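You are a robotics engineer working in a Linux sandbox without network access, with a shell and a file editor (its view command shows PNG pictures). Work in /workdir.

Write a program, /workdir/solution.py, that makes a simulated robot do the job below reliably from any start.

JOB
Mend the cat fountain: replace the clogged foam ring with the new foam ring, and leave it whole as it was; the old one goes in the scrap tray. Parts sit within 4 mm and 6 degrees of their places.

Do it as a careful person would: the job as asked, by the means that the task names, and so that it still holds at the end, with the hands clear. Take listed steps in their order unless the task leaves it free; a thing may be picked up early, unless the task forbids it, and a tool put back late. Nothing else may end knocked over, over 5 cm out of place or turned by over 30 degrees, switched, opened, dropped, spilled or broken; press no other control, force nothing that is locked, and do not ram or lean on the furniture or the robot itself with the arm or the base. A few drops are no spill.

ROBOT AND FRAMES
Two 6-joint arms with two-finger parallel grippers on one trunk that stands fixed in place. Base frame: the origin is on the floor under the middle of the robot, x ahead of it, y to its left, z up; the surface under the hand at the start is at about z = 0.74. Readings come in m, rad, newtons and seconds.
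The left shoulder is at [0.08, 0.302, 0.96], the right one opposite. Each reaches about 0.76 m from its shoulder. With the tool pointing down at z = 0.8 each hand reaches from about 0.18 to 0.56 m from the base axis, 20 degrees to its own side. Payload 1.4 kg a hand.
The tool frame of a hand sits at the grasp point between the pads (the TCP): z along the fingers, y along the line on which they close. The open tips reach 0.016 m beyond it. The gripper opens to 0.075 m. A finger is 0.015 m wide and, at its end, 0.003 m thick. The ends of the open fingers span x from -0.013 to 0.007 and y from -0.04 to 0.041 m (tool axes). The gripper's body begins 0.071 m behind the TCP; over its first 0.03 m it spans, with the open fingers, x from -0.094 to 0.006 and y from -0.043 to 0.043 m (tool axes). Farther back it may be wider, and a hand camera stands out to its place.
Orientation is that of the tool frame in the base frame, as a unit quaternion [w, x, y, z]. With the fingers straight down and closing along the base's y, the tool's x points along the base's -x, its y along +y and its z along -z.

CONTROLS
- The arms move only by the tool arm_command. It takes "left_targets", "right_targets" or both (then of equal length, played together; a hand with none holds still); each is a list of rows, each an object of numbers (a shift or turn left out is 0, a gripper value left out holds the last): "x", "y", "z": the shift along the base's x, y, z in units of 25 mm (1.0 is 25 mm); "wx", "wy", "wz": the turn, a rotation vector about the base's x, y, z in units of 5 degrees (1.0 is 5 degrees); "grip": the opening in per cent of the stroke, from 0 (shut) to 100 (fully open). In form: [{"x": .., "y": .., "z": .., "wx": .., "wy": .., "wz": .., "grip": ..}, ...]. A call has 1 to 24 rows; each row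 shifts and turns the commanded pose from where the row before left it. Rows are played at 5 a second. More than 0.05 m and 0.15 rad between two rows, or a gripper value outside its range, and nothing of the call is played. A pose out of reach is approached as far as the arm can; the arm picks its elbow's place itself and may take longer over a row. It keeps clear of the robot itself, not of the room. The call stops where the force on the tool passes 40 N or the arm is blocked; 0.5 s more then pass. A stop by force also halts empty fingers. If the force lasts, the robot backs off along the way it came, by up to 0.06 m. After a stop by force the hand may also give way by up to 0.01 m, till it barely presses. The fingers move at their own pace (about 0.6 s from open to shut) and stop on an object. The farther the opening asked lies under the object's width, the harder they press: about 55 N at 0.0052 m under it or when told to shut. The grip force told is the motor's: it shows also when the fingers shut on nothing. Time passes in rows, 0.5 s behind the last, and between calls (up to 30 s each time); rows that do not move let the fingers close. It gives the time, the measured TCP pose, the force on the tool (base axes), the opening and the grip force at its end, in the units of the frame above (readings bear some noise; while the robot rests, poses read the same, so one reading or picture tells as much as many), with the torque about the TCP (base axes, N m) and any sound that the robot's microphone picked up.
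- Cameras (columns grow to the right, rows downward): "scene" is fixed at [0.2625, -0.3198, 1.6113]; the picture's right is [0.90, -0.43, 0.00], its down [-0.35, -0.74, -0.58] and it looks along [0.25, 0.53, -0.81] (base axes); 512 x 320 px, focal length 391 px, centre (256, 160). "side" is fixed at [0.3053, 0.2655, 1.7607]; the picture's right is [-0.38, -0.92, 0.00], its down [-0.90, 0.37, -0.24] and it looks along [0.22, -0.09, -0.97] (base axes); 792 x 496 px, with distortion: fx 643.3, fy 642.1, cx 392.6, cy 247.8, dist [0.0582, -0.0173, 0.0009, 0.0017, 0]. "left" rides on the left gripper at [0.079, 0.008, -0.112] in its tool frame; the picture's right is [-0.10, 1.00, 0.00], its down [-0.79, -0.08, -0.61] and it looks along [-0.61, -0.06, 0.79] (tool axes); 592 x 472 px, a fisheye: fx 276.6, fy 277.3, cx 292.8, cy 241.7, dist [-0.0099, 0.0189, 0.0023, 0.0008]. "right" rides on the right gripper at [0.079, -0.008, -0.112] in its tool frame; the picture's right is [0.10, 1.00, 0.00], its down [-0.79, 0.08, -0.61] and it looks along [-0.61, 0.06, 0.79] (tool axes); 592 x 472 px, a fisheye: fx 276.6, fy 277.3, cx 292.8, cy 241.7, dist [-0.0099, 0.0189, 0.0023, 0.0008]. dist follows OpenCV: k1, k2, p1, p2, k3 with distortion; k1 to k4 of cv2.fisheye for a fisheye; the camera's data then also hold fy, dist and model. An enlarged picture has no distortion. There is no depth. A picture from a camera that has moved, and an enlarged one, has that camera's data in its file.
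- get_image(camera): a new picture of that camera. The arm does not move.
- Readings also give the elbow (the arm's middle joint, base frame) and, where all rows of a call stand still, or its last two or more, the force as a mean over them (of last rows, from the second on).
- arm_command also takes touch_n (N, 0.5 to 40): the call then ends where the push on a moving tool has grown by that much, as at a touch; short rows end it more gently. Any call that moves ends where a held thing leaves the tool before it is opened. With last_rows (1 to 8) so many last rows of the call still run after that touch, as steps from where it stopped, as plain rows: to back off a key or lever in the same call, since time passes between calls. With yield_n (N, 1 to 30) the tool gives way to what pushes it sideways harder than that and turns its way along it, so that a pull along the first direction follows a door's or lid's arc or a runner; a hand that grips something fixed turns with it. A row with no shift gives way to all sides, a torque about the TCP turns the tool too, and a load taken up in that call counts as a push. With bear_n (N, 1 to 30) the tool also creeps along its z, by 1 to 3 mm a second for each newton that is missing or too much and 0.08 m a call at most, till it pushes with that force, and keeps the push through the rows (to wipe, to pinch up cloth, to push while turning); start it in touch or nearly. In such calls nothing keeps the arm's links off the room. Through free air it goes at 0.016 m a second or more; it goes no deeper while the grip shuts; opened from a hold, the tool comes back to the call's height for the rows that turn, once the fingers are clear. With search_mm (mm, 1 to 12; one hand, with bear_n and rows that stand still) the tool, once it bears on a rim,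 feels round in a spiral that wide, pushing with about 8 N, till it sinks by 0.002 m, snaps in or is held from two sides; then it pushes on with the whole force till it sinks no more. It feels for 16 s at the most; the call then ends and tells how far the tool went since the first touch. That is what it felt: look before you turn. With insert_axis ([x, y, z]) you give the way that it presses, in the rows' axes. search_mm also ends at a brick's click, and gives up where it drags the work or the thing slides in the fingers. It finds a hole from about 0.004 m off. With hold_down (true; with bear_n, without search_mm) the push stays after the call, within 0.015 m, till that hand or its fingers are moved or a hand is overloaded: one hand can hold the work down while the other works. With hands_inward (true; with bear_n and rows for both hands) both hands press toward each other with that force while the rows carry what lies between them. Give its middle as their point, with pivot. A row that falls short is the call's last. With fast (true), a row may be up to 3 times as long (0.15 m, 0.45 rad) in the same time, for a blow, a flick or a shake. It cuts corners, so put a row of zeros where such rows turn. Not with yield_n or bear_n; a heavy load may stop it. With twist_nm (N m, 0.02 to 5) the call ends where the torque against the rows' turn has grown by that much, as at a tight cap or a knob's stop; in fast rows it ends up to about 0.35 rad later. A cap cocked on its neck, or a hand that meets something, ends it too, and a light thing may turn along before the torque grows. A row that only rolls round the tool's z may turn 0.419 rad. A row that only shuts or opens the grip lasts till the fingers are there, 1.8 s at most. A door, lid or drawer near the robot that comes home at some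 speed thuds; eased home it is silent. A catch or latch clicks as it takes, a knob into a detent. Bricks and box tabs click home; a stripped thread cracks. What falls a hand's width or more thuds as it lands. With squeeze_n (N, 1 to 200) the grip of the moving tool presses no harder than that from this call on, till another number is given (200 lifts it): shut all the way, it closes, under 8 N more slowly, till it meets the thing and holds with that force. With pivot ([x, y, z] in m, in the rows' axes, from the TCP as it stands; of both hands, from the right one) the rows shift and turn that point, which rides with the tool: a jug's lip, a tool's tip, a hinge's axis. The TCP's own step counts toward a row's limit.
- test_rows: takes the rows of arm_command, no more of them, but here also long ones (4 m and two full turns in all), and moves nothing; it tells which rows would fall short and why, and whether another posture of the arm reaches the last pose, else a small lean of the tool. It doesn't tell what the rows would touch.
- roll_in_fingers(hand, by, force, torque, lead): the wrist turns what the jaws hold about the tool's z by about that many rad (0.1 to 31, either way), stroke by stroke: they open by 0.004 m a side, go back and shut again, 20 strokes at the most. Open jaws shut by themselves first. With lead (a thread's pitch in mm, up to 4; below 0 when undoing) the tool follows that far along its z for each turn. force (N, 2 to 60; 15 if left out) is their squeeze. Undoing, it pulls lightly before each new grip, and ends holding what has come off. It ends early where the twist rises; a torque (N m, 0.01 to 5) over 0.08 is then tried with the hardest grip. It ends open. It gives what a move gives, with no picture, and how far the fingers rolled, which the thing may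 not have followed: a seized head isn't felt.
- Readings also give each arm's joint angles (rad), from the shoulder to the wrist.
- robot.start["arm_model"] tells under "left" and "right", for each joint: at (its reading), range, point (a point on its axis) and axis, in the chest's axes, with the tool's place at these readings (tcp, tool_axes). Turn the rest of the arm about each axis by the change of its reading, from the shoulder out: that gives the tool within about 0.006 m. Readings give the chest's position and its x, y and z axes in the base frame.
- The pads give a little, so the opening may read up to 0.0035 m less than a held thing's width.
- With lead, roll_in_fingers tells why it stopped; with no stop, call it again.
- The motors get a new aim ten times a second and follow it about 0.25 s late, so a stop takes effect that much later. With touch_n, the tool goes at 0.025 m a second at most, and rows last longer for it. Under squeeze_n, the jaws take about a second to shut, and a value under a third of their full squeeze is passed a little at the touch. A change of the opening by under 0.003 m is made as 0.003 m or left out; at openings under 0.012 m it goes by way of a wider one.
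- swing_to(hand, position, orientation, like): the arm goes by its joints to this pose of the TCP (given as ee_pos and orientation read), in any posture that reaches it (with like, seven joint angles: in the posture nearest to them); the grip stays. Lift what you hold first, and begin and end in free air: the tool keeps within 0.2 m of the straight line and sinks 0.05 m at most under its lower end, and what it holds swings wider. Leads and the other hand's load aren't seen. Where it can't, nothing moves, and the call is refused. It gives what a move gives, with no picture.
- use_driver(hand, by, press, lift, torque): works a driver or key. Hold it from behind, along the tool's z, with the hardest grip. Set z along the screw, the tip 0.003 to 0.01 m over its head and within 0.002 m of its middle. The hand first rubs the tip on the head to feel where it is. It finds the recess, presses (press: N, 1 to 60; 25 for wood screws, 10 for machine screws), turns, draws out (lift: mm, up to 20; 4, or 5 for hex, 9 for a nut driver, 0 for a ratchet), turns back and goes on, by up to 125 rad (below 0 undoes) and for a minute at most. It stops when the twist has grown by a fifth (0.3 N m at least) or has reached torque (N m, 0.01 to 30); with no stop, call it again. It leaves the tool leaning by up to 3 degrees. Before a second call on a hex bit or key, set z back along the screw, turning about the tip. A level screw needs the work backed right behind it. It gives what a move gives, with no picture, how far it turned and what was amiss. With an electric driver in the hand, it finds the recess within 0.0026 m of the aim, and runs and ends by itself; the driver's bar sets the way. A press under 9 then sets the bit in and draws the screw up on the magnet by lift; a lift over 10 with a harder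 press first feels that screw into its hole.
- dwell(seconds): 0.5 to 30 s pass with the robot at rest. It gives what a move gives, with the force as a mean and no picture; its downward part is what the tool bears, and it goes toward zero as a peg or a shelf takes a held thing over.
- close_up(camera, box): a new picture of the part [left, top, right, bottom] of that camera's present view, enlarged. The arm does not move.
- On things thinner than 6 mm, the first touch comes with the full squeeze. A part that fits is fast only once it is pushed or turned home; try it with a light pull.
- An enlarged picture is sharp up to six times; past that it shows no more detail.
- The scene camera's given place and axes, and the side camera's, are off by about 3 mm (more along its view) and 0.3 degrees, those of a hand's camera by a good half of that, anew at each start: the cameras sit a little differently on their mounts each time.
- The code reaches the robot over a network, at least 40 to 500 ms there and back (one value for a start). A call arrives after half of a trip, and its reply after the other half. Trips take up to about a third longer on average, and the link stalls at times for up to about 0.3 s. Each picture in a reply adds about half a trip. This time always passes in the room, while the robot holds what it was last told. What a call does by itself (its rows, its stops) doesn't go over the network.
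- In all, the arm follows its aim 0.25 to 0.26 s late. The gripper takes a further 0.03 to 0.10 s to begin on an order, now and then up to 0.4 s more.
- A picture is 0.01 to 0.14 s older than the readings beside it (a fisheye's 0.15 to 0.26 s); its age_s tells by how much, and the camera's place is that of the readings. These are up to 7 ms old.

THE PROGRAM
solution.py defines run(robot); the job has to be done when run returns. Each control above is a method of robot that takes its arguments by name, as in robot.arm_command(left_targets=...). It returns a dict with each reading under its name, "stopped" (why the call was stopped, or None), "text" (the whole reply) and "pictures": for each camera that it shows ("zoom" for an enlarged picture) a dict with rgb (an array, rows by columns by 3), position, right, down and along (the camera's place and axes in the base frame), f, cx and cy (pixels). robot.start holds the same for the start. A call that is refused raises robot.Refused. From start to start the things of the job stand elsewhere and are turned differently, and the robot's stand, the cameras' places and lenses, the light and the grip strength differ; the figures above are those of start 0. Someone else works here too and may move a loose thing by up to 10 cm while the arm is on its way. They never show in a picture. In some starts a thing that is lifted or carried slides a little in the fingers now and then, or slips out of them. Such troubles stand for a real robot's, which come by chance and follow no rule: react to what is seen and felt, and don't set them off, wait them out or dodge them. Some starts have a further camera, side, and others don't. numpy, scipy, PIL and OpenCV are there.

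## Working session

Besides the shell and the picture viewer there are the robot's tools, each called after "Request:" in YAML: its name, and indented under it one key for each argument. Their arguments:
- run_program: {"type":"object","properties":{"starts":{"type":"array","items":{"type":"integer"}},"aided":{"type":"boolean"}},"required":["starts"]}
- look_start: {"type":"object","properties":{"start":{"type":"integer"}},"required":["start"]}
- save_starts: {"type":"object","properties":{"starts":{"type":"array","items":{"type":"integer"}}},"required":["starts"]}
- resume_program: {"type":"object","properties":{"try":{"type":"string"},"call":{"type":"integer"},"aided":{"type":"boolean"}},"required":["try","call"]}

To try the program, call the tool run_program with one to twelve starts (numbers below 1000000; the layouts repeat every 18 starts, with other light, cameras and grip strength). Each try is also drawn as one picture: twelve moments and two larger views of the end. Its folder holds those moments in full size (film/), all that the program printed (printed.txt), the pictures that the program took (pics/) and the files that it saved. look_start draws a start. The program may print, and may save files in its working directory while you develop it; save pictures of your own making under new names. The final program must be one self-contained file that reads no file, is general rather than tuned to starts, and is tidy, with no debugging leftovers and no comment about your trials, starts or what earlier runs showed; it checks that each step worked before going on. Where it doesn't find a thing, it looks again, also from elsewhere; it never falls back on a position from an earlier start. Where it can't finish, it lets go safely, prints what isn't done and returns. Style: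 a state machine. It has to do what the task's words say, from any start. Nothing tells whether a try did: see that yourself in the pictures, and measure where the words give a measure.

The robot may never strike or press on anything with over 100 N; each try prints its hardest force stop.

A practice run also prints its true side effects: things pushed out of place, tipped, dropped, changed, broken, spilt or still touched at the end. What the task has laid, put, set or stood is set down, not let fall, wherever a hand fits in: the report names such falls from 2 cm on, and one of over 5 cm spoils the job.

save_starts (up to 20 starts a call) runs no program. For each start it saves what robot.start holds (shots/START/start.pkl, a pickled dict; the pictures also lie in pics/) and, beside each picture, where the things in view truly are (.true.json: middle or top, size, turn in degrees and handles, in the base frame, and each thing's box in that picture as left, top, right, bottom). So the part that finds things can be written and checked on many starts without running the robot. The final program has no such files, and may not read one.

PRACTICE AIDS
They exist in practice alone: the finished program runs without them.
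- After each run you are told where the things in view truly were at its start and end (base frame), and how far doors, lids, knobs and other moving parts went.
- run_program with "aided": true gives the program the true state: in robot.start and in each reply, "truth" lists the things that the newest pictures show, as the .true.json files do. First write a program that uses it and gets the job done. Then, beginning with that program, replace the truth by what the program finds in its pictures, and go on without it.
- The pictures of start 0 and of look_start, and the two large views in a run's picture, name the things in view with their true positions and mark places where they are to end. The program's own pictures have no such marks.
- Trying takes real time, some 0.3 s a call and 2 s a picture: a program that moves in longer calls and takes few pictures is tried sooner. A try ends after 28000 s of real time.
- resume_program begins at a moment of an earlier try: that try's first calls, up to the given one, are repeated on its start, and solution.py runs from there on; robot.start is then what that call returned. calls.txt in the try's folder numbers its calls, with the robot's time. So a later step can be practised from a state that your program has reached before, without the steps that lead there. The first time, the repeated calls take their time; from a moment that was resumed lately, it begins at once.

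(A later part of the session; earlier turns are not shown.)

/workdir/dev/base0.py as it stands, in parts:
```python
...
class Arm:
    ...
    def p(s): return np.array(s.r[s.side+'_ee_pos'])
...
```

Request:
run_program:
  starts: [5,9]
  aided: true

```text
start 5: the program ran to its end; ended at 46 s after 63 calls; force stops 0; side effects: none; picture: runs/004_start5/film.png
truly, at the start (base frame, m): cat fountain bowl middle [0.447, 0.286, 0.789], turned -108.0 degrees; new foam ring middle [0.338, -0.045, 0.754], turned 28.0 degrees; fountain top middle [0.447, 0.286, 0.812], turned -108.0 degrees; daisy spout middle [0.447, 0.286, 0.839], turned -108.0 degrees; scrap top [0.463, -0.03, 0.744], turned 88.0 degrees; scrap tray middle [0.463, -0.03, 0.752], turned 88.0 degrees; label middle [0.479, -0.3, 0.815], turned -90.0 degrees; label feeder middle [0.516, -0.3, 0.777], turned -90.0 degrees
truly, at the end (base frame, m): cat fountain bowl middle [0.447, 0.286, 0.789], turned -108.0 degrees; new foam ring middle [0.338, -0.045, 0.754], turned 28.0 degrees; fountain top middle [0.447, 0.286, 0.812], turned -108.0 degrees; daisy spout middle [0.447, 0.286, 0.839], turned -108.0 degrees; scrap top [0.463, -0.03, 0.744], turned 88.0 degrees; scrap tray middle [0.463, -0.03, 0.752], turned 88.0 degrees; label middle [0.479, -0.3, 0.815], turned -90.0 degrees; label feeder middle [0.516, -0.3, 0.777], turned -90.0 degrees

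start 9: the program ran to its end; ended at 50 s after 63 calls; force stops 0; side effects: none; picture: runs/004_start9/film.png
truly, at the start (base frame, m): cat fountain bowl middle [0.553, 0.237, 0.789], turned -32.0 degrees; new foam ring middle [0.388, -0.01, 0.754], turned -23.0 degrees; fountain top middle [0.553, 0.237, 0.812], turned -32.0 degrees; daisy spout middle [0.553, 0.237, 0.839], turned -32.0 degrees; scrap top [0.525, -0.01, 0.744], turned -90.0 degrees; label middle [0.479, -0.2, 0.815], turned -90.0 degrees; scrap tray middle [0.525, -0.01, 0.752], turned -90.0 degrees; label feeder middle [0.516, -0.2, 0.777], turned -90.0 degrees; mailer left inner wall middle [0.44, -0.346, 0.741], turned to 0.0 degrees (shut 90.0, open 0.0); mailer left wall top middle [0.44, -0.385, 0.741], turned to -0.0 degrees (shut 90.0, open 0.0)
truly, at the end (base frame, m): cat fountain bowl middle [0.553, 0.237, 0.789], turned -32.0 degrees; new foam ring middle [0.388, -0.01, 0.754], turned -23.0 degrees; fountain top middle [0.553, 0.237, 0.812], turned -32.0 degrees; daisy spout middle [0.553, 0.237, 0.839], turned -32.0 degrees; scrap top [0.525, -0.01, 0.744], turned -90.0 degrees; label middle [0.479, -0.2, 0.815], turned -90.0 degrees; scrap tray middle [0.525, -0.01, 0.752], turned -90.0 degrees; label feeder middle [0.516, -0.2, 0.777], turned -90.0 degrees; leaflet middle [0.804, 0.196, 0.873], turned -95.0 degrees; mailer left inner wall middle [0.44, -0.346, 0.741], turned to 0.0 degrees (shut 90.0, open 0.0); mailer left wall top middle [0.44, -0.385, 0.741], turned to -0.0 degrees (shut 90.0, open 0.0)
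truly, parts that move: mailer left inner wall turns from 90 (shut) to 0 (open) degrees: 0 at the start, 0 to 0 on the way, 0 at the end; mailer left wall top turns from 90 (shut) to 0 (open) degrees: -0 at the start, -0 to -0 on the way, -0 at the end
```

```bash
cd /workdir; ls runs/004_start5;  python3 -c "
import cv2,pickle,numpy as np
ims=[]
for s in (5,9):
    L=pickle.load(open(f'runs/004_start{s}/log.pkl','rb'))
    z=[l['pic']['rgb'][:,:,::-1] for l in L if l['tag']=='zoom'][:2]+[cv2.copyMakeBorder(L[-1]['pic']['rgb'][:,:,::-1],0,272,0,0,0)]
    ims.append(np.hstack(z))
cv2.imwrite('pics/a.png',np.vstack(ims))
"
```

```text
calls.txt
film
film.png
log.pkl
pics
printed.txt
solution.py
```

View /workdir/pics/a.png

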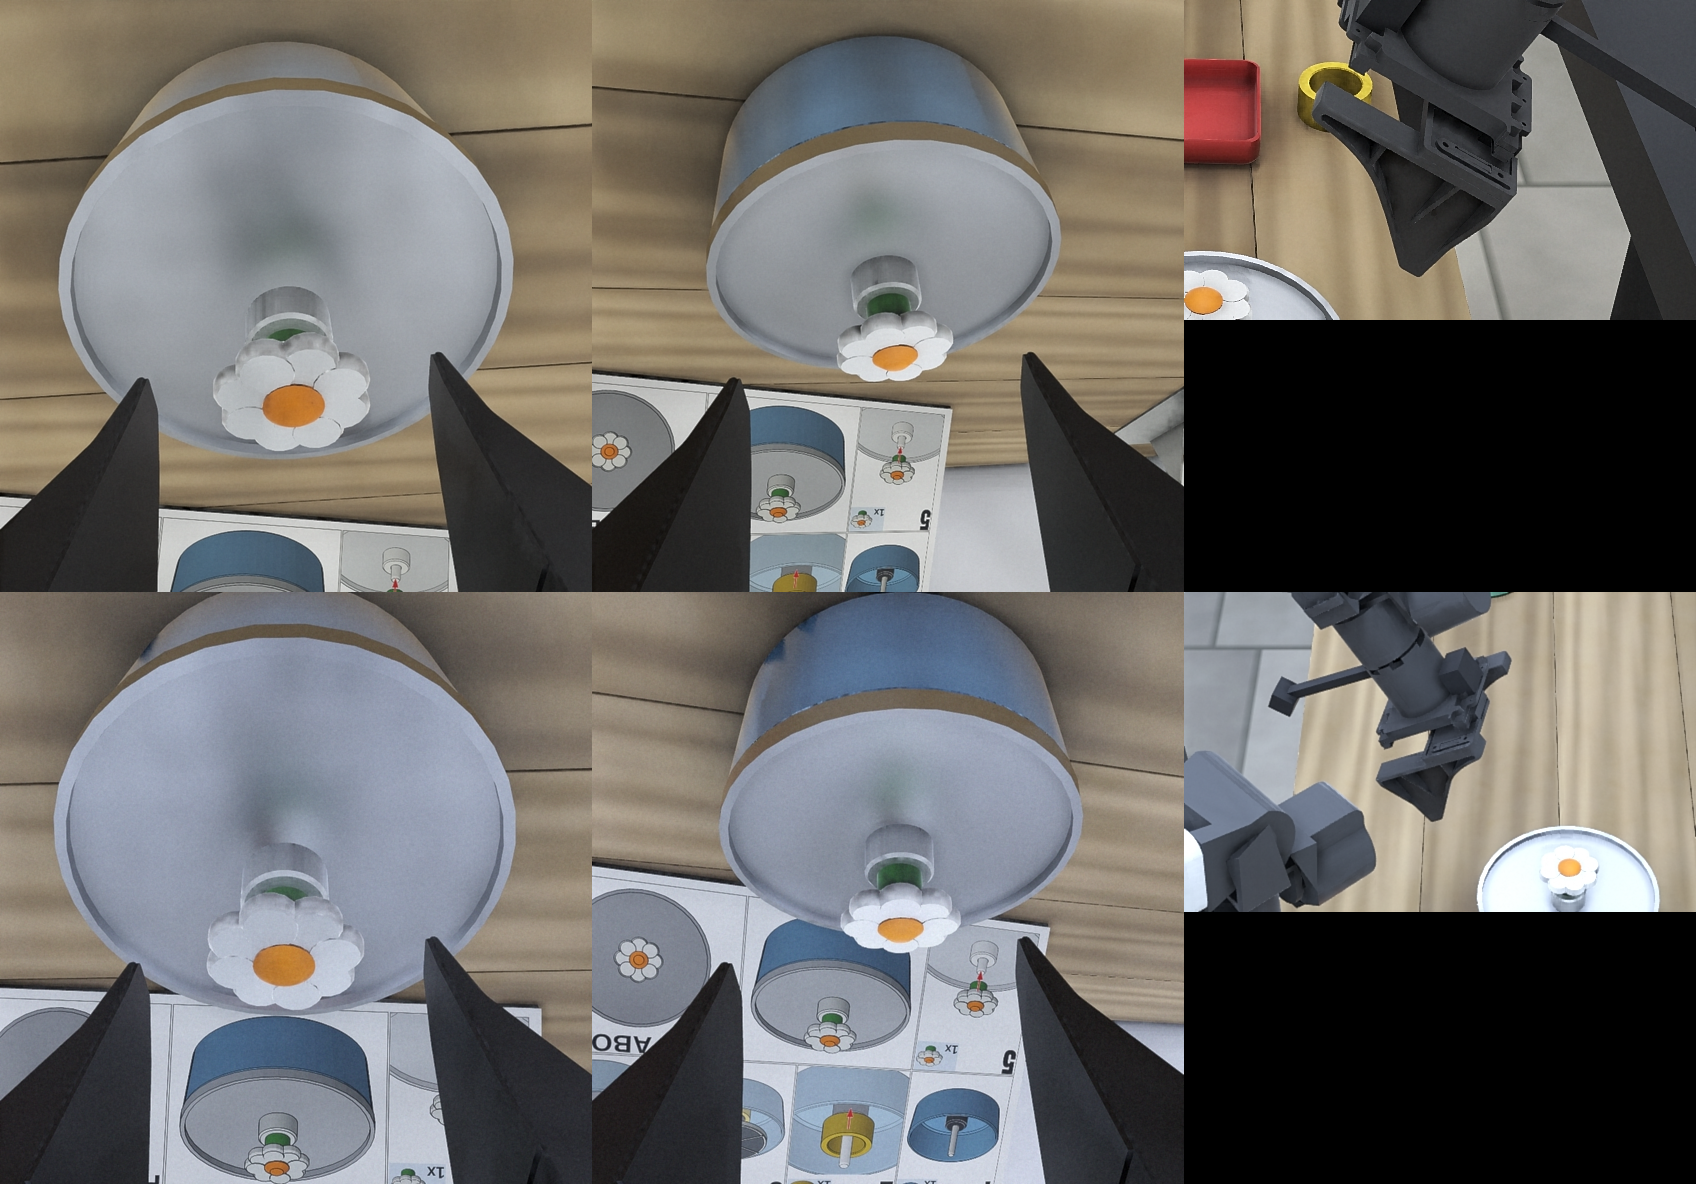

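```bash
cd /workdir; cat > dev/fit0.py <<'EOF'
import numpy as np, cv2
from scipy.spatial.transform import Rotation as Rot
def unit(v): v=np.asarray(v,float); return v/np.linalg.norm(v,axis=-1,keepdims=True)
def basis(a):
    u=unit(np.cross(a,[1,0,0] if abs(a[0])<.8 else [0,1,0])); return np.array([u,np.cross(a,u),a]).T
class View:
    def __init__(s,pic):
        s.pic=pic; s.rgb=pic['rgb']; s.pos=np.array(pic['position'],float)
        u,_,vt=np.linalg.svd(np.array([pic['right'],pic['down'],pic['along']],float).T); s.R=u@vt
        lab=cv2.cvtColor(s.rgb.astype(np.float32)/255,cv2.COLOR_RGB2Lab)
        lab=cv2.GaussianBlur(lab,(0,0),1.0)
        s.lab=lab
        s.gx=cv2.Sobel(lab,cv2.CV_32F,1,0,scale=1/8); s.gy=cv2.Sobel(lab,cv2.CV_32F,0,1,scale=1/8)
        s.h,s.w=lab.shape[:2]
    def project(s,P):
        c=s.pic; P=(np.atleast_2d(P)-s.pos)@s.R
        if c.get('model')=='fisheye':
            r=np.hypot(P[:,0],P[:,1]); th=np.arctan2(r,P[:,2]); k=c['dist']; t2=th*th
            d=th*(1+t2*(k[0]+t2*(k[1]+t2*(k[2]+t2*k[3]))))/np.maximum(r,1e-12)
            x,y=P[:,0]*d,P[:,1]*d
        else:
            z=np.maximum(P[:,2],1e-3); x,y=P[:,0]/z,P[:,1]/z
            if c.get('model')=='radial':
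                k1,k2,p1,p2,k3=c['dist']; r2=x*x+y*y; g=1+r2*(k1+r2*(k2+r2*k3))
                x,y=x*g+2*p1*x*y+p2*(r2+2*x*x), y*g+p1*(r2+2*y*y)+2*p2*x*y
        return np.c_[c['cx']+c['f']*x,c['cy']+c.get('fy',c['f'])*y]
    def sample(s,img,uv):
        uv=uv.astype(np.float32); return cv2.remap(img,uv[...,0],uv[...,1],cv2.INTER_LINEAR,borderMode=cv2.BORDER_CONSTANT)
def hidden(P,eye,solids,eps=3e-4):
    d=eye-P; out=np.zeros(len(P),bool); dz=np.where(abs(d[:,2])<1e-9,1e-9,d[:,2])
    for ri,ro,z0,z1 in solids:
        ta,tb=(z0+eps-P[:,2])/dz,(z1-eps-P[:,2])/dz
        t0,t1=np.maximum(np.minimum(ta,tb),0),np.minimum(np.maximum(ta,tb),1)
        tm=np.clip(-(P[:,:2]*d[:,:2]).sum(1)/((d[:,:2]**2).sum(1)+1e-12),t0,t1)
        rad=lambda t: np.linalg.norm(P[:,:2]+t[:,None]*d[:,:2],axis=1)
        out|=(t1>t0)&(rad(tm)<ro-eps)&(np.maximum(rad(t0),rad(t1))>ri+eps)
    return out
def outline(model,eye,step):
    P,T,I=[],[],[]
    for i,(r,z) in enumerate(model['circles']):
        n=max(16,int(2*np.pi*r/step)); a=np.arange(n)*2*np.pi/n
        P.append(np.c_[r*np.cos(a),r*np.sin(a),np.full(n,z)]); T.append(np.c_[-np.sin(a),np.cos(a),0*a]); I+=[i]*n
    d=np.hypot(*eye[:2]); b=np.arctan2(eye[1],eye[0])
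    for i,(r,z0,z1) in enumerate(model.get('walls',[])):
        if d>r*1.05:
            n=max(2,int((z1-z0)/step)); z=z0+(z1-z0)*(np.arange(n)+.5)/n
            for a in (b+np.arccos(r/d),b-np.arccos(r/d)):
                P.append(np.c_[np.full(n,r*np.cos(a)),np.full(n,r*np.sin(a)),z]); T.append(np.tile([0,0,1.],(n,1))); I+=[100+i]*n
    P,T,I=np.vstack(P),np.vstack(T),np.array(I); ok=~hidden(P,eye,model['solids'])
    return P[ok],T[ok],I[ok]
def points(v,model,o,a,px=5,mask=None):
    B=basis(a); eye=(v.pos-o)@B
    P,T,I=outline(model,eye,px*np.linalg.norm(eye)/v.pic['f'])
    W=P@B.T; uv=v.project(o+W); t=unit(v.project(o+W+1e-4*T@B.T)-uv)
    ok=(uv[:,0]>3)&(uv[:,1]>3)&(uv[:,0]<v.w-4)&(uv[:,1]<v.h-4)
    if mask is not None: ok&=~mask(o+W)
    return W[ok],uv[ok],np.c_[-t[:,1],t[:,0]][ok],I[ok],P[ok]
def strength(v,uv,n,offs):
    t=np.c_[n[:,1],-n[:,0]]; g=0; h=0
    for k in (-2,0,2):
        q=uv[:,None]+offs[None,:,None]*n[:,None]+k*t[:,None]
        gx,gy=v.sample(v.gx,q),v.sample(v.gy,q)
        g=g+gx*n[:,0,None,None]+gy*n[:,1,None,None]; h=h+gx*t[:,0,None,None]+gy*t[:,1,None,None]
    return np.maximum(np.linalg.norm(g,axis=2)-np.linalg.norm(h,axis=2),0)/3
def match(v,uv,n,W):
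    offs=np.arange(-W-1,W+1.01,.5); S=strength(v,uv,n,offs)
    peak=(S[:,1:-1]>S[:,:-2])&(S[:,1:-1]>=S[:,2:]); q=S[:,1:-1]/(S[:,1:-1]+1.0)
    sc=peak*q*np.exp(-.5*(offs[1:-1]/(.7*W))**2); j=sc.argmax(1); i=np.arange(len(j))
    l,m,r=S[i,j],S[i,j+1],S[i,j+2]
    return offs[j+1]+.25*(l-r)/np.minimum(l-2*m+r,-1e-6).clip(None,-1e-6)*peak[i,j], q[i,j]*peak[i,j]
def refine(v,model,o,a,widths=(8,5,3,2,2),sa=.1,sp=.03,mask=None,a0=None,o0=None):
    a0=a if a0 is None else a0; o0=o if o0 is None else o0
    for Wd in widths:
        W,uv,n,I,P=points(v,model,o,a,mask=mask)
        if len(W)<10: return o,a,0
        d,q=match(v,uv,n,Wd); B=basis(a)
        J=np.stack([((v.project(o+W+1e-5*m)-uv)*n).sum(1)/1e-5 for m in (*np.eye(3),np.cross(B[:,0],W),np.cross(B[:,1],W))],1)
        Pm=np.diag([sp**-2]*3+[sa**-2]*2); x0=np.r_[o0-o,np.cross(a,a0)@B[:,:2]]; x=np.zeros(5)
        for c in (Wd/2,Wd/3,Wd/4,Wd/4):
            w=q**2/(1+((d-J@x)/c)**2)**2/2
            x=np.linalg.solve(J.T@(w[:,None]*J)+Pm,J.T@(w*d)+Pm@x0)
        o=o+x[:3]; a=Rot.from_rotvec(B[:,:2]@x[3:]).apply(a)
    e=d-J@x
    return o,a,float(np.mean(q*np.exp(-.5*(e/1.)**2)))
def coarse(v,model,o,a,reach,mask=None,scales=(.94,.97,1,1.03,1.06),top=4):
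    k=2; out=[]
    if not hasattr(v,'maps'):
        v.maps=[]
        for b in np.arange(12)*np.pi/12:
            g=np.linalg.norm(v.gx*np.float32(np.cos(b))+v.gy*np.float32(np.sin(b)),axis=2)-1.5*np.linalg.norm(-v.gx*np.float32(np.sin(b))+v.gy*np.float32(np.cos(b)),axis=2)
            g=np.maximum(g,0); g=g/(g+1.0)
            v.maps.append(cv2.dilate(g,np.ones((3,3)))[::k,::k])
    R=int(reach/k); maps=[np.pad(m,R+1) for m in v.maps]
    for sc in scales:
        oo=v.pos+(o-v.pos)*sc
        W,uv,n,I,P=points(v,model,oo,a,mask=mask); acc=np.zeros((2*R+1,2*R+1),np.float32)
        if len(W)<10: continue
        for (x,y),b in zip(np.round(uv/k).astype(int)+1,np.round(np.arctan2(n[:,1],n[:,0])/np.pi*12).astype(int)%12):
            acc+=maps[b][y:y+2*R+1,x:x+2*R+1]
        acc/=len(W); mx=cv2.dilate(acc,np.ones((5,5)))
        for y,x in sorted(zip(*np.nonzero(acc==mx)),key=lambda t:-acc[t])[:2]:
            c=oo+W.mean(0); u0=v.project(c)[0]; ray=c-v.pos
            J=np.stack([(v.project(c+1e-5*np.cross(e,ray))[0]-u0)/1e-5 for e in np.eye(3)],1)
            Q=Rot.from_rotvec(np.linalg.pinv(J,1e-3)@(np.array([x-R,y-R])*k))
            out.append((acc[y,x],v.pos+Q.apply(oo-v.pos),Q.apply(a)))
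    return sorted(out,key=lambda t:-t[0])[:top]
def locate(v,model,o,a,reach,mask=None,**k):
    res=[refine(v,model,oo,aa,mask=mask,**k) for _,oo,aa in coarse(v,model,np.array(o,float),np.array(a,float),reach,mask)]
    return max(res,key=lambda t:t[2])
def overlay(v,fits,k=1):
    im=cv2.resize(v.rgb[:,:,::-1],None,fx=k,fy=k,interpolation=cv2.INTER_CUBIC).copy()
    for model,o,a,*m in fits:
        for u in points(v,model,o,a,px=4,mask=m[0] if m else None)[1]: cv2.circle(im,tuple(np.round(((u+.5)*k-.5)*8).astype(int)),6,(0,0,255),-1,cv2.LINE_AA,3)
    return im
EOF
cat > dev/t1.py <<'EOF'
import sys,pickle,time; sys.path.insert(0,'dev')
from fit0 import *
M=dict(circles=[(.085,0),(.086,.062),(.086,.070),(.082,.070),(.015,.066),(.015,.082),(.0095,.115)],walls=[(.085,0,.062),(.015,.066,.082)],
 solids=[(0,.085,0,.066),(.082,.086,.062,.070),(0,.015,.066,.082),(0,.009,.082,.102),(0,.0285,.102,.112)])
ims=[]
for s,F in ((5,[.447,.286,.74]),(9,[.553,.237,.74])):
    L=pickle.load(open(f'runs/004_start{s}/log.pkl','rb'))
    for l in [l for l in L if l['tag']=='zoom'][:3]:
        v=View(l['pic']); t=time.time()
        o,a,q=locate(v,M,F,[0,0,1.],80); print(o-F,a,q,time.time()-t)
        ims.append(overlay(v,[(M,o,a)]))
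cv2.imwrite('pics/a.png',np.vstack([np.hstack(ims[:3]),np.hstack(ims[3:6])]))
EOF
python3 dev/t1.py
```

```text
[ 0.00505785 -0.00178511  0.00539327] [-0.02331843  0.02151872  0.99949647] 0.5033698240260603 0.2779881954193115
[0.01114254 0.00183998 0.00118872] [-0.0378457   0.01281656  0.9992014 ] 0.3685501645310225 0.23184585571289062
[0.01330686 0.00770523 0.00147622] [-0.02620439  0.01392199  0.99955966] 0.30884133457146806 0.23258304595947266
[-0.00507096  0.0044729  -0.00620862] [ 0.01936161 -0.02454093  0.99951132] 0.3409455096246517 0.24046015739440918
[-0.00752759  0.00507754 -0.00901759] [ 0.04453503 -0.02284211  0.99874665] 0.41152467278830324 0.224257230758667
[-0.00856434  0.00549983 -0.0116495 ] [ 0.04751254 -0.03159099  0.99837096] 0.44525890060447504 0.2335970401763916
```

View /workdir/pics/a.png

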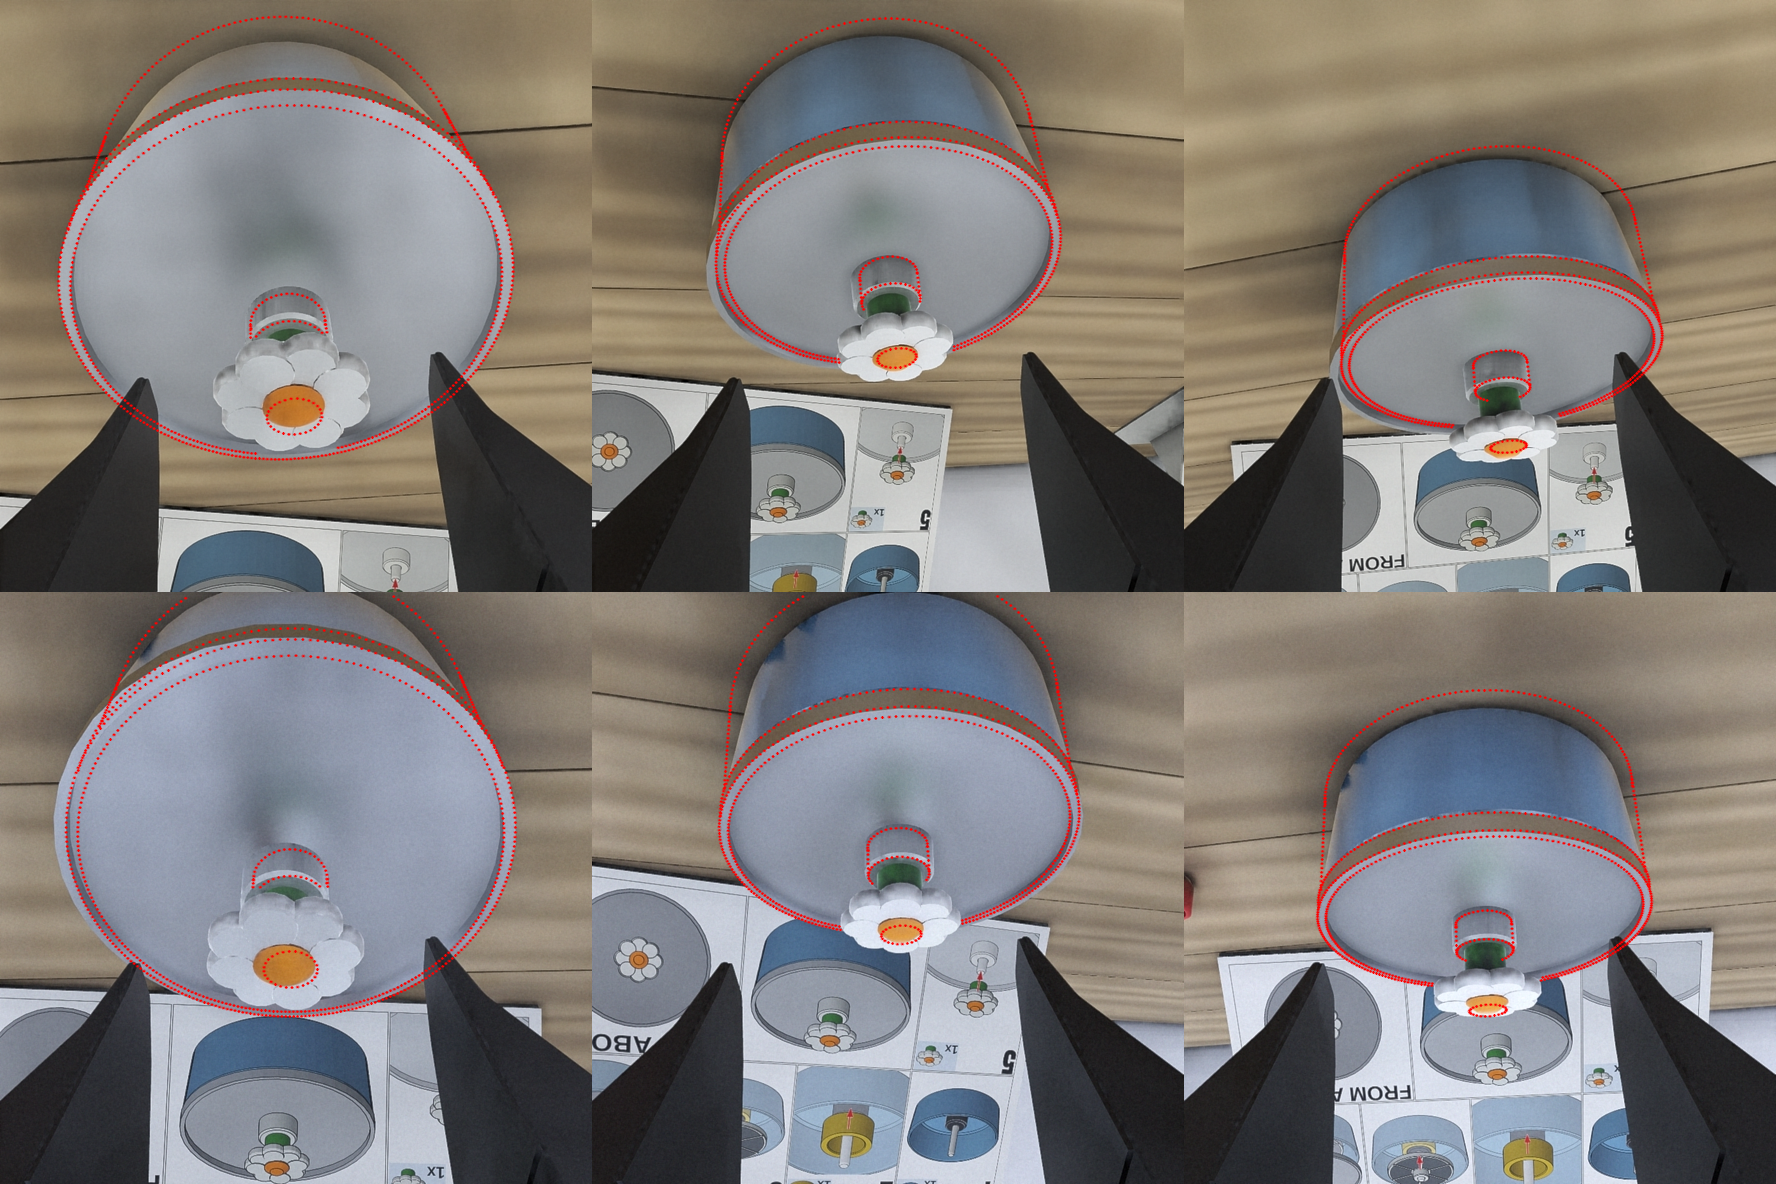

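```bash
cd /workdir; cat > dev/calib.py <<'EOF'
import sys,pickle,time; sys.path.insert(0,'dev')
from fit0 import *
from scipy.optimize import least_squares
def bundle(build,par,free,views,poses,widths=(4,3,2,2),masks=None):
    """build(par)->model ; joint LS over poses and free parameters"""
    for Wd in widths:
        N=len(views); K=len(free); H=np.zeros((K+5*N,)*2); g=np.zeros(K+5*N); M=build(par); qs=[]
        rowsJ=[];rowsd=[];rowsq=[]
        for i,v in enumerate(views):
            o,a=poses[i]; W,uv,n,I,P=points(v,M,o,a,px=3,mask=masks[i] if masks else None); d,q=match(v,uv,n,Wd); B=basis(a)
            J=np.zeros((len(W),K+5*N))
            J[:,K+5*i:K+5*i+5]=np.stack([((v.project(o+W+1e-5*m)-uv)*n).sum(1)/1e-5 for m in (*np.eye(3),np.cross(B[:,0],W),np.cross(B[:,1],W))],1)
            rad=unit(P*[1,1,0])@B.T
            for k,name in enumerate(free):
                p2=dict(par); p2[name]+=1e-5; M2=build(p2); D=np.zeros_like(W)
                for j,(c,c2) in enumerate(zip(M['circles'],M2['circles'])): D[I==j]=(c2[0]-c[0])*rad[I==j]+(c2[1]-c[1])*a
                for j,(c,c2) in enumerate(zip(M.get('walls',[]),M2.get('walls',[]))): D[I==100+j]=(c2[0]-c[0])*rad[I==100+j]
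                J[:,k]=((v.project(o+W+D)-uv)*n).sum(1)/1e-5
            rowsJ.append(J);rowsd.append(d);rowsq.append(q); qs.append((I,q,d))
        J,d,q=np.vstack(rowsJ),np.concatenate(rowsd),np.concatenate(rowsq); x=np.zeros(J.shape[1])
        for c in (Wd/2,Wd/3,Wd/4):
            w=q**2/(1+((d-J@x)/c)**2)**2
            x=np.linalg.solve(J.T@(w[:,None]*J)+np.diag([.003**-2]*K+([.02**-2]*3+[.1**-2]*2)*N),J.T@(w*d))
        for k,name in enumerate(free): par[name]+=x[k]
        for i in range(N):
            o,a=poses[i]; y=x[K+5*i:K+5*i+5]; poses[i]=(o+y[:3],Rot.from_rotvec(basis(a)[:,:2]@y[3:]).apply(a))
    print({k:round(float(par[k]),4) for k in par})
    I,q,d=(np.concatenate(t) for t in zip(*qs))
    print(' '.join('%d:q%.2f/%.2f'%(j,np.mean(q[I==j]*(abs(d[I==j])<1.2)),np.median(d[I==j])) for j in np.unique(I)))
def grid(ims,n=3,out='pics/a.png',k=1):
    h=max(i.shape[0] for i in ims); w=max(i.shape[1] for i in ims)
    ims=[cv2.copyMakeBorder(i,0,h-i.shape[0],0,w-i.shape[1],0) for i in ims]
    while len(ims)%n: ims.append(0*ims[0])
    im=np.vstack([np.hstack(ims[i:i+n]) for i in range(0,len(ims),n)])
    cv2.imwrite(out,cv2.resize(im,None,fx=k,fy=k,interpolation=cv2.INTER_AREA))
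EOF
cat > dev/t2.py <<'EOF'
import sys; sys.path.insert(0,'dev')
from calib import *
par=dict(rb=.079,zb=0.0,zr=.070,ri=.081,rh=.016,zh0=.065,zh=.082,ro=.0105,zo=.111,zp=.065,rs=.009,zs=.082)
def build(p): return dict(circles=[(p['rb'],p['zb']),(.086,.062),(.086,p['zr']),(p['ri'],p['zr']),(p['ri'],p['zp']),(p['rh'],p['zp']),(p['rh'],p['zh']),(p['ro'],p['zo']),(p['rs'],p['zh'])],walls=[(p['rh'],.066,.082),(p['rs'],.082,.1)],
 solids=[(0,p['rb'],p['zb'],p['zp']),(p['ri'],.086,.062,p['zr']),(0,p['rh'],.06,p['zh']),(0,p['rs'],.082,.102),(0,.0285,.102,p['zo'])])
views=[];poses=[]
for s,F in ((5,[.447,.286,.74]),(9,[.553,.237,.74])):
    L=pickle.load(open(f'runs/004_start{s}/log.pkl','rb'))
    for l in [l for l in L if l['tag']=='zoom']:
        v=View(l['pic']); o,a,q=locate(v,build(par),F,[0,0,1.],80); print((o-F).round(4),a.round(3),round(q,2)); views.append(v);poses.append((o,a))
for k in range(2):
    bundle(build,par,['rb','zb','zr','ri','rh','zh','ro','zo','zp','rs'],views,poses)
grid([overlay(v,[(build(par),*p)]) for v,p in zip(views,poses)][:9:3])
EOF
python3 dev/t2.py
```

```text
[ 0.005  -0.0018  0.0055] [-0.024  0.022  0.999] 0.44
[0.0107 0.0017 0.0015] [-0.036  0.011  0.999] 0.35
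[0.0047 0.0055 0.0087] [-0.03   0.021  0.999] 0.36
[0.0025 0.0062 0.0041] [-0.018 -0.002  1.   ] 0.34
[0.0082 0.0014 0.0069] [-0.06   0.018  0.998] 0.39
[-0.0063  0.0042 -0.0054] [ 0.03  -0.01   0.999] 0.31
[-0.0083  0.005  -0.0086] [ 0.048 -0.022  0.999] 0.39
[-0.0087  0.0055 -0.0116] [ 0.046 -0.033  0.998] 0.43
[-0.0063  0.002  -0.0051] [ 0.028 -0.032  0.999] 0.37
[-0.0094  0.0068 -0.0033] [ 0.051 -0.035  0.998] 0.45
{'rb': 0.0786, 'zb': 0.0019, 'zr': 0.0708, 'ri': 0.0819, 'rh': 0.0158, 'zh0': 0.065, 'zh': 0.0824, 'ro': 0.0109, 'zo': 0.1111, 'zp': 0.0646, 'rs': 0.0105, 'zs': 0.082}
0:q0.39/-0.08 1:q0.68/-0.02 2:q0.64/-0.05 3:q0.40/-0.09 4:q0.39/-0.28 5:q0.32/0.73 6:q0.65/-0.29 7:q0.60/-0.00 8:q0.56/0.51 100:q0.35/-0.02 101:q0.52/0.12
{'rb': 0.0782, 'zb': 0.003, 'zr': 0.0708, 'ri': 0.0819, 'rh': 0.0158, 'zh0': 0.065, 'zh': 0.0823, 'ro': 0.011, 'zo': 0.1109, 'zp': 0.0646, 'rs': 0.0111, 'zs': 0.082}
0:q0.63/-0.00 1:q0.71/-0.04 2:q0.69/-0.02 3:q0.46/-0.07 4:q0.44/-0.13 5:q0.31/1.05 6:q0.65/-0.18 7:q0.64/0.05 8:q0.67/0.05 100:q0.35/-0.13 101:q0.48/0.49
```

View /workdir/pics/a.png

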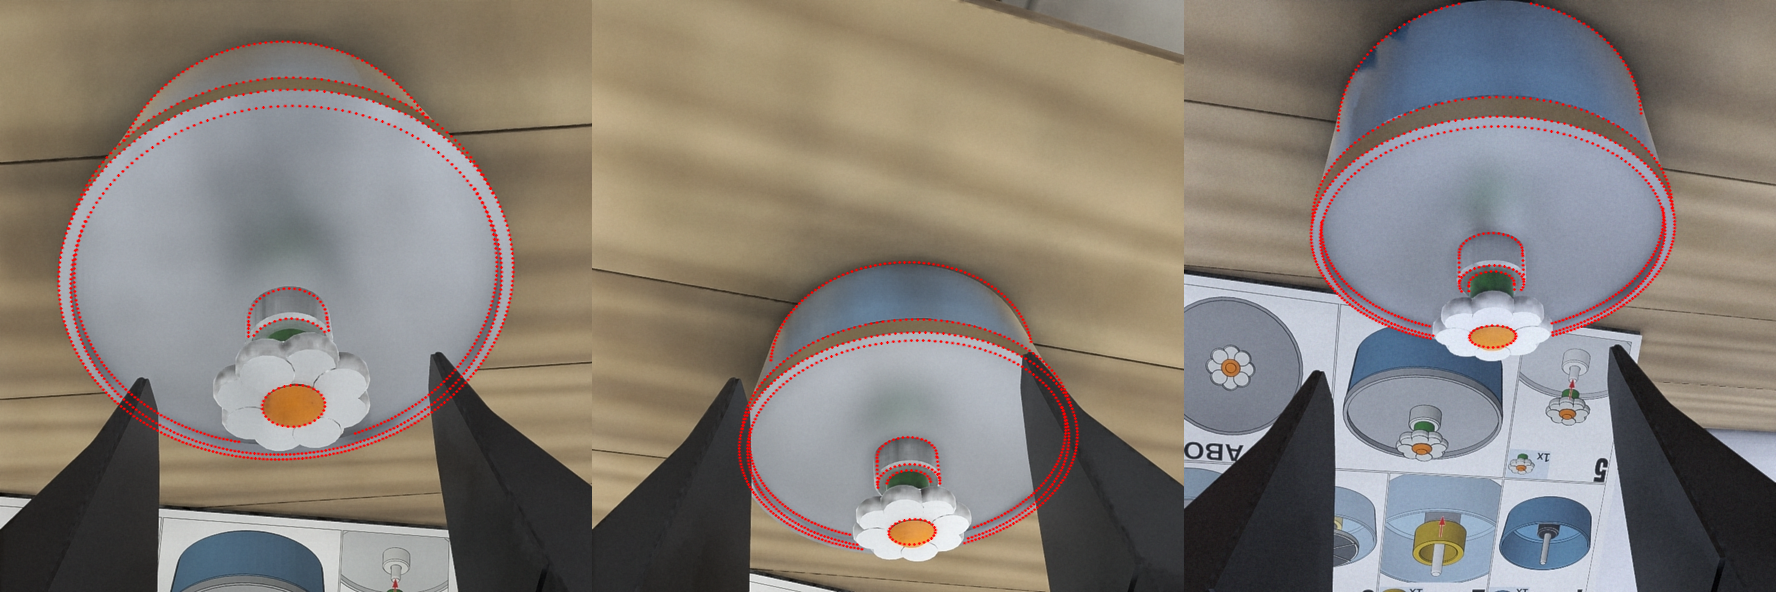

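```bash
cd /workdir
cat > dev/t3.py <<'EOF'
import sys; sys.path.insert(0,'dev')
from calib import *
M=dict(circles=[(.078,.003),(.086,.062),(.086,.071),(.082,.071),(.082,.065),(.016,.065),(.016,.082),(.011,.111),(.011,.082)],walls=[(.016,.066,.082),(.011,.082,.1)],
 solids=[(0,.078,.003,.065),(.082,.086,.062,.071),(0,.016,.06,.082),(0,.011,.082,.102),(0,.0285,.102,.111)])
RG=dict(circles=[(.029,0),(.029,.028),(.021,.028)],walls=[(.029,0,.028)],solids=[(.021,.029,0,.028)])
out={}
for s,F,N in ((5,[.447,.286,.74],[.338,-.045,.74]),(9,[.553,.237,.74],[.388,-.01,.74])):
    L=pickle.load(open(f'runs/004_start{s}/log.pkl','rb')); out[s]=[]
    for l in [l for l in L if l['tag'] in('fish','small','s')]:
        v=View(l['pic']); o,a,q=locate(v,M,F,[0,0,1.],50,widths=(4,3,2,1.5,1.5)); 
        try: o2,a2,q2=locate(v,RG,N,a,50,widths=(4,3,2,1.5,1.5),sa=.01)
        except ValueError: o2,q2=o*0,0
        print(l['tag'],((o+.08*a-F-[0,0,.08])*1e3).round(1),np.degrees(a[:2]).round(2),round(q,2),((o2-N)*1e3).round(1),round(q2,2),l['read']['left_joint angles'])
        out[s].append(dict(tag=l['tag'],o=o,a=a,q=q,o2=o2,q2=q2,read=l['read'],cam=(v.pos,v.R),F=F,N=N))
pickle.dump(out,open('dev/err.pkl','wb'))
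EOF
python3 dev/t3.py
```

```text
s [ 3.9 13.5  4.5] [-0.74  0.15] 0.59 [35.5  1.4 -0. ] 0.81 [0.028, -0.091, 0.0, 1.857, 1.374, 1.566, 0.028]
fish [ 3.4 -0.3  4. ] [-1.21  1.36] 0.64 [ 33.9 -13.4   6.6] 0.65 [0.049, 0.271, 0.0, 1.864, 0.752, 1.614, 0.176]
fish [ 3.3 -0.8  6.8] [-2.02  2.86] 0.68 [26.5  2.6 11.3] 0.25 [0.283, -0.187, 0.0, 2.248, 0.602, 1.894, 0.543]
fish [2.5 5.6 7.5] [-1.18  2.86] 0.62 [ 33.1 -14.8  18.9] 0.65 [0.101, -0.391, 0.0, 2.555, 0.4, 1.644, 0.103]
fish [0.2 4.9 4.4] [-1.14  1.05] 0.52 [ 33.8 -12.4   2.6] 0.73 [0.185, 0.079, 0.0, 2.061, 0.855, 1.662, 0.579]
fish [4.5 2.4 6.1] [-2.04  1.82] 0.65 [18.5 28.5  8.8] 0.1 [0.169, 0.08, 0.0, 2.018, 0.724, 1.77, 0.541]
fish [4.5 6.5 3.5] [-0.14  0.65] 0.63 [31.5 -8.   5.2] 0.79 [-0.155, 0.099, 0.0, 1.93, 0.955, 1.431, -0.752]
fish [2.7 6.4 6.3] [-1.01  1.88] 0.61 [32.2 -6.3 13.1] 0.75 [0.127, -0.267, 0.0, 2.211, 0.876, 1.634, 0.218]
fish [2.8 2.9 6.1] [-1.47  2.24] 0.63 [ 36.8 -18.8   9.9] 0.64 [0.178, -0.201, 0.0, 2.29, 0.63, 1.73, 0.337]
fish [2.7 4.5 5.7] [0.07 1.92] 0.67 [ 29.  -12.9  15. ] 0.76 [-0.176, -0.073, 0.0, 2.229, 0.586, 1.295, -0.599]
fish [2.5 4.8 7.4] [-0.69  2.6 ] 0.65 [ 31.8 -14.9  17.3] 0.73 [0.009, -0.456, 0.0, 2.506, 0.534, 1.541, -0.042]
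fish [2.6 4.7 4. ] [-0.78  1.22] 0.59 [34.  -8.5  8.1] 0.77 [0.073, -0.037, 0.0, 2.157, 0.731, 1.611, 0.12]
fish [ 4.3 -0.7  6.8] [-1.02  2.71] 0.71 [ 32.8 -20.7  16.3] 0.72 [-0.005, -0.07, 0.0, 2.176, 0.496, 1.485, -0.148]
fish [2.5 6.6 5.7] [0.52 1.93] 0.64 [ 27.7 -11.   15.8] 0.74 [-0.33, -0.14, 0.0, 2.288, 0.621, 1.162, -0.801]
fish [2.  3.  4.2] [-1.25  0.92] 0.56 [28.6  2.6 14. ] 0.34 [0.105, 0.227, 0.0, 1.888, 0.881, 1.644, 0.525]
fish [2.8 0.5 6.6] [-1.11  2.66] 0.66 [ 31.7 -18.8  16.4] 0.71 [0.021, 0.0, 0.0, 2.224, 0.408, 1.539, -0.063]
fish [2.3 0.5 4.1] [-0.59  1.49] 0.71 [ 32.6 -16.6   6.7] 0.79 [0.023, 0.23, 0.0, 1.792, 0.873, 1.539, -0.129]
fish [ 2.9 -0.7  5.2] [-0.47  2.12] 0.71 [ 30.8 -17.8  13.9] 0.79 [-0.035, 0.037, 0.0, 1.977, 0.71, 1.435, -0.286]
fish [4.2 5.5 5.7] [-0.82  1.05] 0.63 [33.2 -5.   8.8] 0.79 [-0.024, 0.023, 0.0, 1.979, 0.955, 1.525, -0.23]
fish [ 3.2 -0.5  7.6] [-0.87  2.9 ] 0.69 [ 28.4 -15.8  21.1] 0.71 [-0.016, -0.239, 0.0, 2.36, 0.431, 1.51, -0.098]
fish [1.2 2.8 7.9] [-1.18  3.11] 0.66 [ 28.3 -12.1  22.5] 0.68 [0.223, -0.508, 0.0, 2.531, 0.524, 1.754, 0.276]
fish [2.6 3.5 5.4] [-1.44  1.98] 0.66 [ 36.9 -14.8   8.4] 0.59 [0.175, -0.072, 0.0, 2.103, 0.771, 1.738, 0.412]
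fish [3.6 4.  6.7] [-0.68  2.36] 0.68 [ 33.  -13.   16.4] 0.75 [-0.035, -0.267, 0.0, 2.251, 0.689, 1.491, -0.143]
small [3.7 3.7 6.6] [-0.67  2.34] 0.7 [ 34.6 -17.   14. ] 0.77 [-0.033, -0.236, 0.0, 2.241, 0.677, 1.492, -0.141]
small [3.6 3.7 6.9] [-0.74  2.36] 0.68 [ 33.  -13.1  16.8] 0.75 [-0.035, -0.264, 0.0, 2.248, 0.679, 1.492, -0.143]
small [4.3 4.  7. ] [-0.59  2.36] 0.68 [ 34.4 -15.5  15.1] 0.76 [-0.075, -0.262, 0.0, 2.25, 0.679, 1.475, -0.178]
small [3.6 1.5 6.7] [-0.68  2.35] 0.68 [ 30.3 -13.8  16.3] 0.78 [-0.038, -0.265, 0.0, 2.253, 0.679, 1.485, -0.147]
small [3.8 2.7 7.1] [-0.71  2.26] 0.67 [ 31.6 -12.3  16.7] 0.76 [-0.037, -0.269, 0.0, 2.231, 0.717, 1.484, -0.147]
small [3.6 2.7 6.6] [-0.62  2.34] 0.69 [ 30.9 -12.6  16.4] 0.74 [-0.038, -0.269, 0.0, 2.248, 0.686, 1.484, -0.147]
s [-15.2  -5.5 -15.1] [ 3.69 -1.05] 0.53 [-28.9   2.5  -5.8] 0.84 [-0.047, 0.044, 0.0, 1.731, 1.382, 1.56, -0.056]
fish [-6.2  0.  -3.2] [ 3.01 -1.59] 0.66 [ 27.6  42.4 -19.2] 0.16 [0.134, 0.693, 0.0, 1.223, 0.97, 1.613, 0.169]
fish [-5.   3.9 -8.1] [ 2.75 -2.16] 0.68 [-5.4 22.7  5.2] 0.27 [0.3, 0.223, 0.0, 1.857, 0.562, 1.857, 0.475]
fish [ -4.4   2.3 -13.1] [ 2.93 -1.87] 0.66 [-13.1   9.  -12.6] 0.73 [0.171, 0.066, 0.0, 2.178, 0.323, 1.637, 0.086]
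fish [-5.8 -1.3 -5.2] [ 3.01 -1.42] 0.51 [-17.6   5.8  -3.8] 0.68 [0.236, 0.468, 0.0, 1.539, 0.981, 1.66, 0.536]
fish [-5.1  4.5 -4.9] [ 2.95 -1.89] 0.66 [27.7 34.2 -9.5] 0.19 [0.227, 0.489, 0.0, 1.487, 0.84, 1.759, 0.52]
fish [-11.1   0.5  -6.8] [ 3.18 -1.11] 0.6 [-23.5   6.2  -2.4] 0.8 [-0.016, 0.506, 0.0, 1.401, 1.066, 1.44, -0.71]
fish [ -7.8   1.  -10.4] [ 3.21 -1.62] 0.63 [-17.1   6.4  -9.6] 0.79 [0.187, 0.154, 0.0, 1.829, 0.855, 1.616, 0.19]
fish [-6.   1.4 -9.6] [ 2.95 -1.98] 0.66 [-20.9  21.4   4.6] 0.44 [0.225, 0.204, 0.0, 1.873, 0.625, 1.707, 0.288]
fish [ -6.    0.8 -10. ] [ 3.06 -1.15] 0.67 [-16.1   7.8  -5.1] 0.82 [-0.023, 0.33, 0.0, 1.772, 0.625, 1.319, -0.534]
fish [ -6.7   1.2 -14.4] [ 3.04 -1.79] 0.67 [-14.4   7.4 -12.8] 0.76 [0.106, 0.019, 0.0, 2.161, 0.415, 1.543, -0.035]
fish [-8.9  0.5 -9.3] [ 3.65 -2.05] 0.62 [-19.7   6.3  -8. ] 0.77 [0.15, 0.356, 0.0, 1.681, 0.808, 1.604, 0.112]
fish [-6.1  3.2 -8. ] [ 2.72 -1.65] 0.69 [-14.2   9.3  -6.8] 0.56 [0.098, 0.349, 0.0, 1.71, 0.546, 1.489, -0.14]
fish [ -8.1  -0.7 -11.6] [ 2.86 -1.32] 0.67 [-18.2   5.5  -9.1] 0.79 [-0.129, 0.246, 0.0, 1.89, 0.583, 1.204, -0.686]
fish [-6.2 -0.3 -3.2] [ 3.01 -1.5 ] 0.59 [-16.9   3.1  -4.9] 0.59 [0.18, 0.637, 0.0, 1.274, 1.077, 1.641, 0.506]
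fish [-4.4  2.5 -7.5] [ 2.69 -1.89] 0.68 [-13.7  10.6  -7. ] 0.62 [0.122, 0.407, 0.0, 1.745, 0.496, 1.552, -0.056]
fish [-9.1  3.8 -3. ] [ 3.15 -1.54] 0.67 [-21.1   8.2  -3.6] 0.8 [0.115, 0.675, 0.0, 1.124, 1.091, 1.536, -0.122]
fish [-7.3  3.7 -6.5] [ 2.6  -1.42] 0.68 [-16.2   9.   -6. ] 0.82 [0.073, 0.449, 0.0, 1.48, 0.787, 1.442, -0.276]
fish [-9.5 -0.3 -6.7] [ 2.97 -1.53] 0.63 [-20.9   5.8  -4.9] 0.83 [0.08, 0.442, 0.0, 1.45, 1.073, 1.529, -0.209]
fish [ -6.    0.5 -11.1] [ 2.79 -1.74] 0.68 [ -2.   -6.9 -22.8] 0.38 [0.094, 0.18, 0.0, 1.96, 0.41, 1.517, -0.089]
fish [ -5.6   2.3 -13.6] [ 3.02 -1.98] 0.67 [-14.1  10.  -11.4] 0.74 [0.239, -0.035, 0.0, 2.197, 0.377, 1.714, 0.215]
fish [-8.6  5.5 -8.5] [ 3.51 -1.88] 0.66 [-19.2  16.7  -0.6] 0.44 [0.229, 0.332, 0.0, 1.63, 0.829, 1.723, 0.382]
fish [ -7.7   2.3 -11.2] [ 3.05 -1.67] 0.69 [-17.   10.3  -8.2] 0.8 [0.077, 0.162, 0.0, 1.864, 0.649, 1.504, -0.124]
small [ -8.    2.6 -11.2] [ 3.04 -1.62] 0.66 [-16.6   8.3  -9.7] 0.8 [0.077, 0.176, 0.0, 1.838, 0.651, 1.504, -0.124]
small [ -7.9   2.  -10.9] [ 3.11 -1.66] 0.68 [-16.4   6.6 -10.6] 0.81 [0.077, 0.164, 0.0, 1.866, 0.646, 1.506, -0.124]
small [ -8.1   1.9 -11.6] [ 3.   -1.58] 0.67 [-16.8   7.7  -9.6] 0.82 [0.049, 0.159, 0.0, 1.868, 0.646, 1.492, -0.15]
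small [ -8.1   0.4 -11.4] [ 2.97 -1.67] 0.68 [-17.5   5.6 -10.8] 0.8 [0.072, 0.159, 0.0, 1.868, 0.646, 1.496, -0.133]
small [ -8.3   0.3 -11.1] [ 3.05 -1.69] 0.68 [-17.8   5.2 -11. ] 0.79 [0.072, 0.155, 0.0, 1.852, 0.675, 1.496, -0.133]
small [-10.    0.7 -13.4] [ 3.22 -1.72] 0.68 [-20.3   9.1  -9.9] 0.78 [0.072, 0.155, 0.0, 1.861, 0.649, 1.496, -0.133]
```

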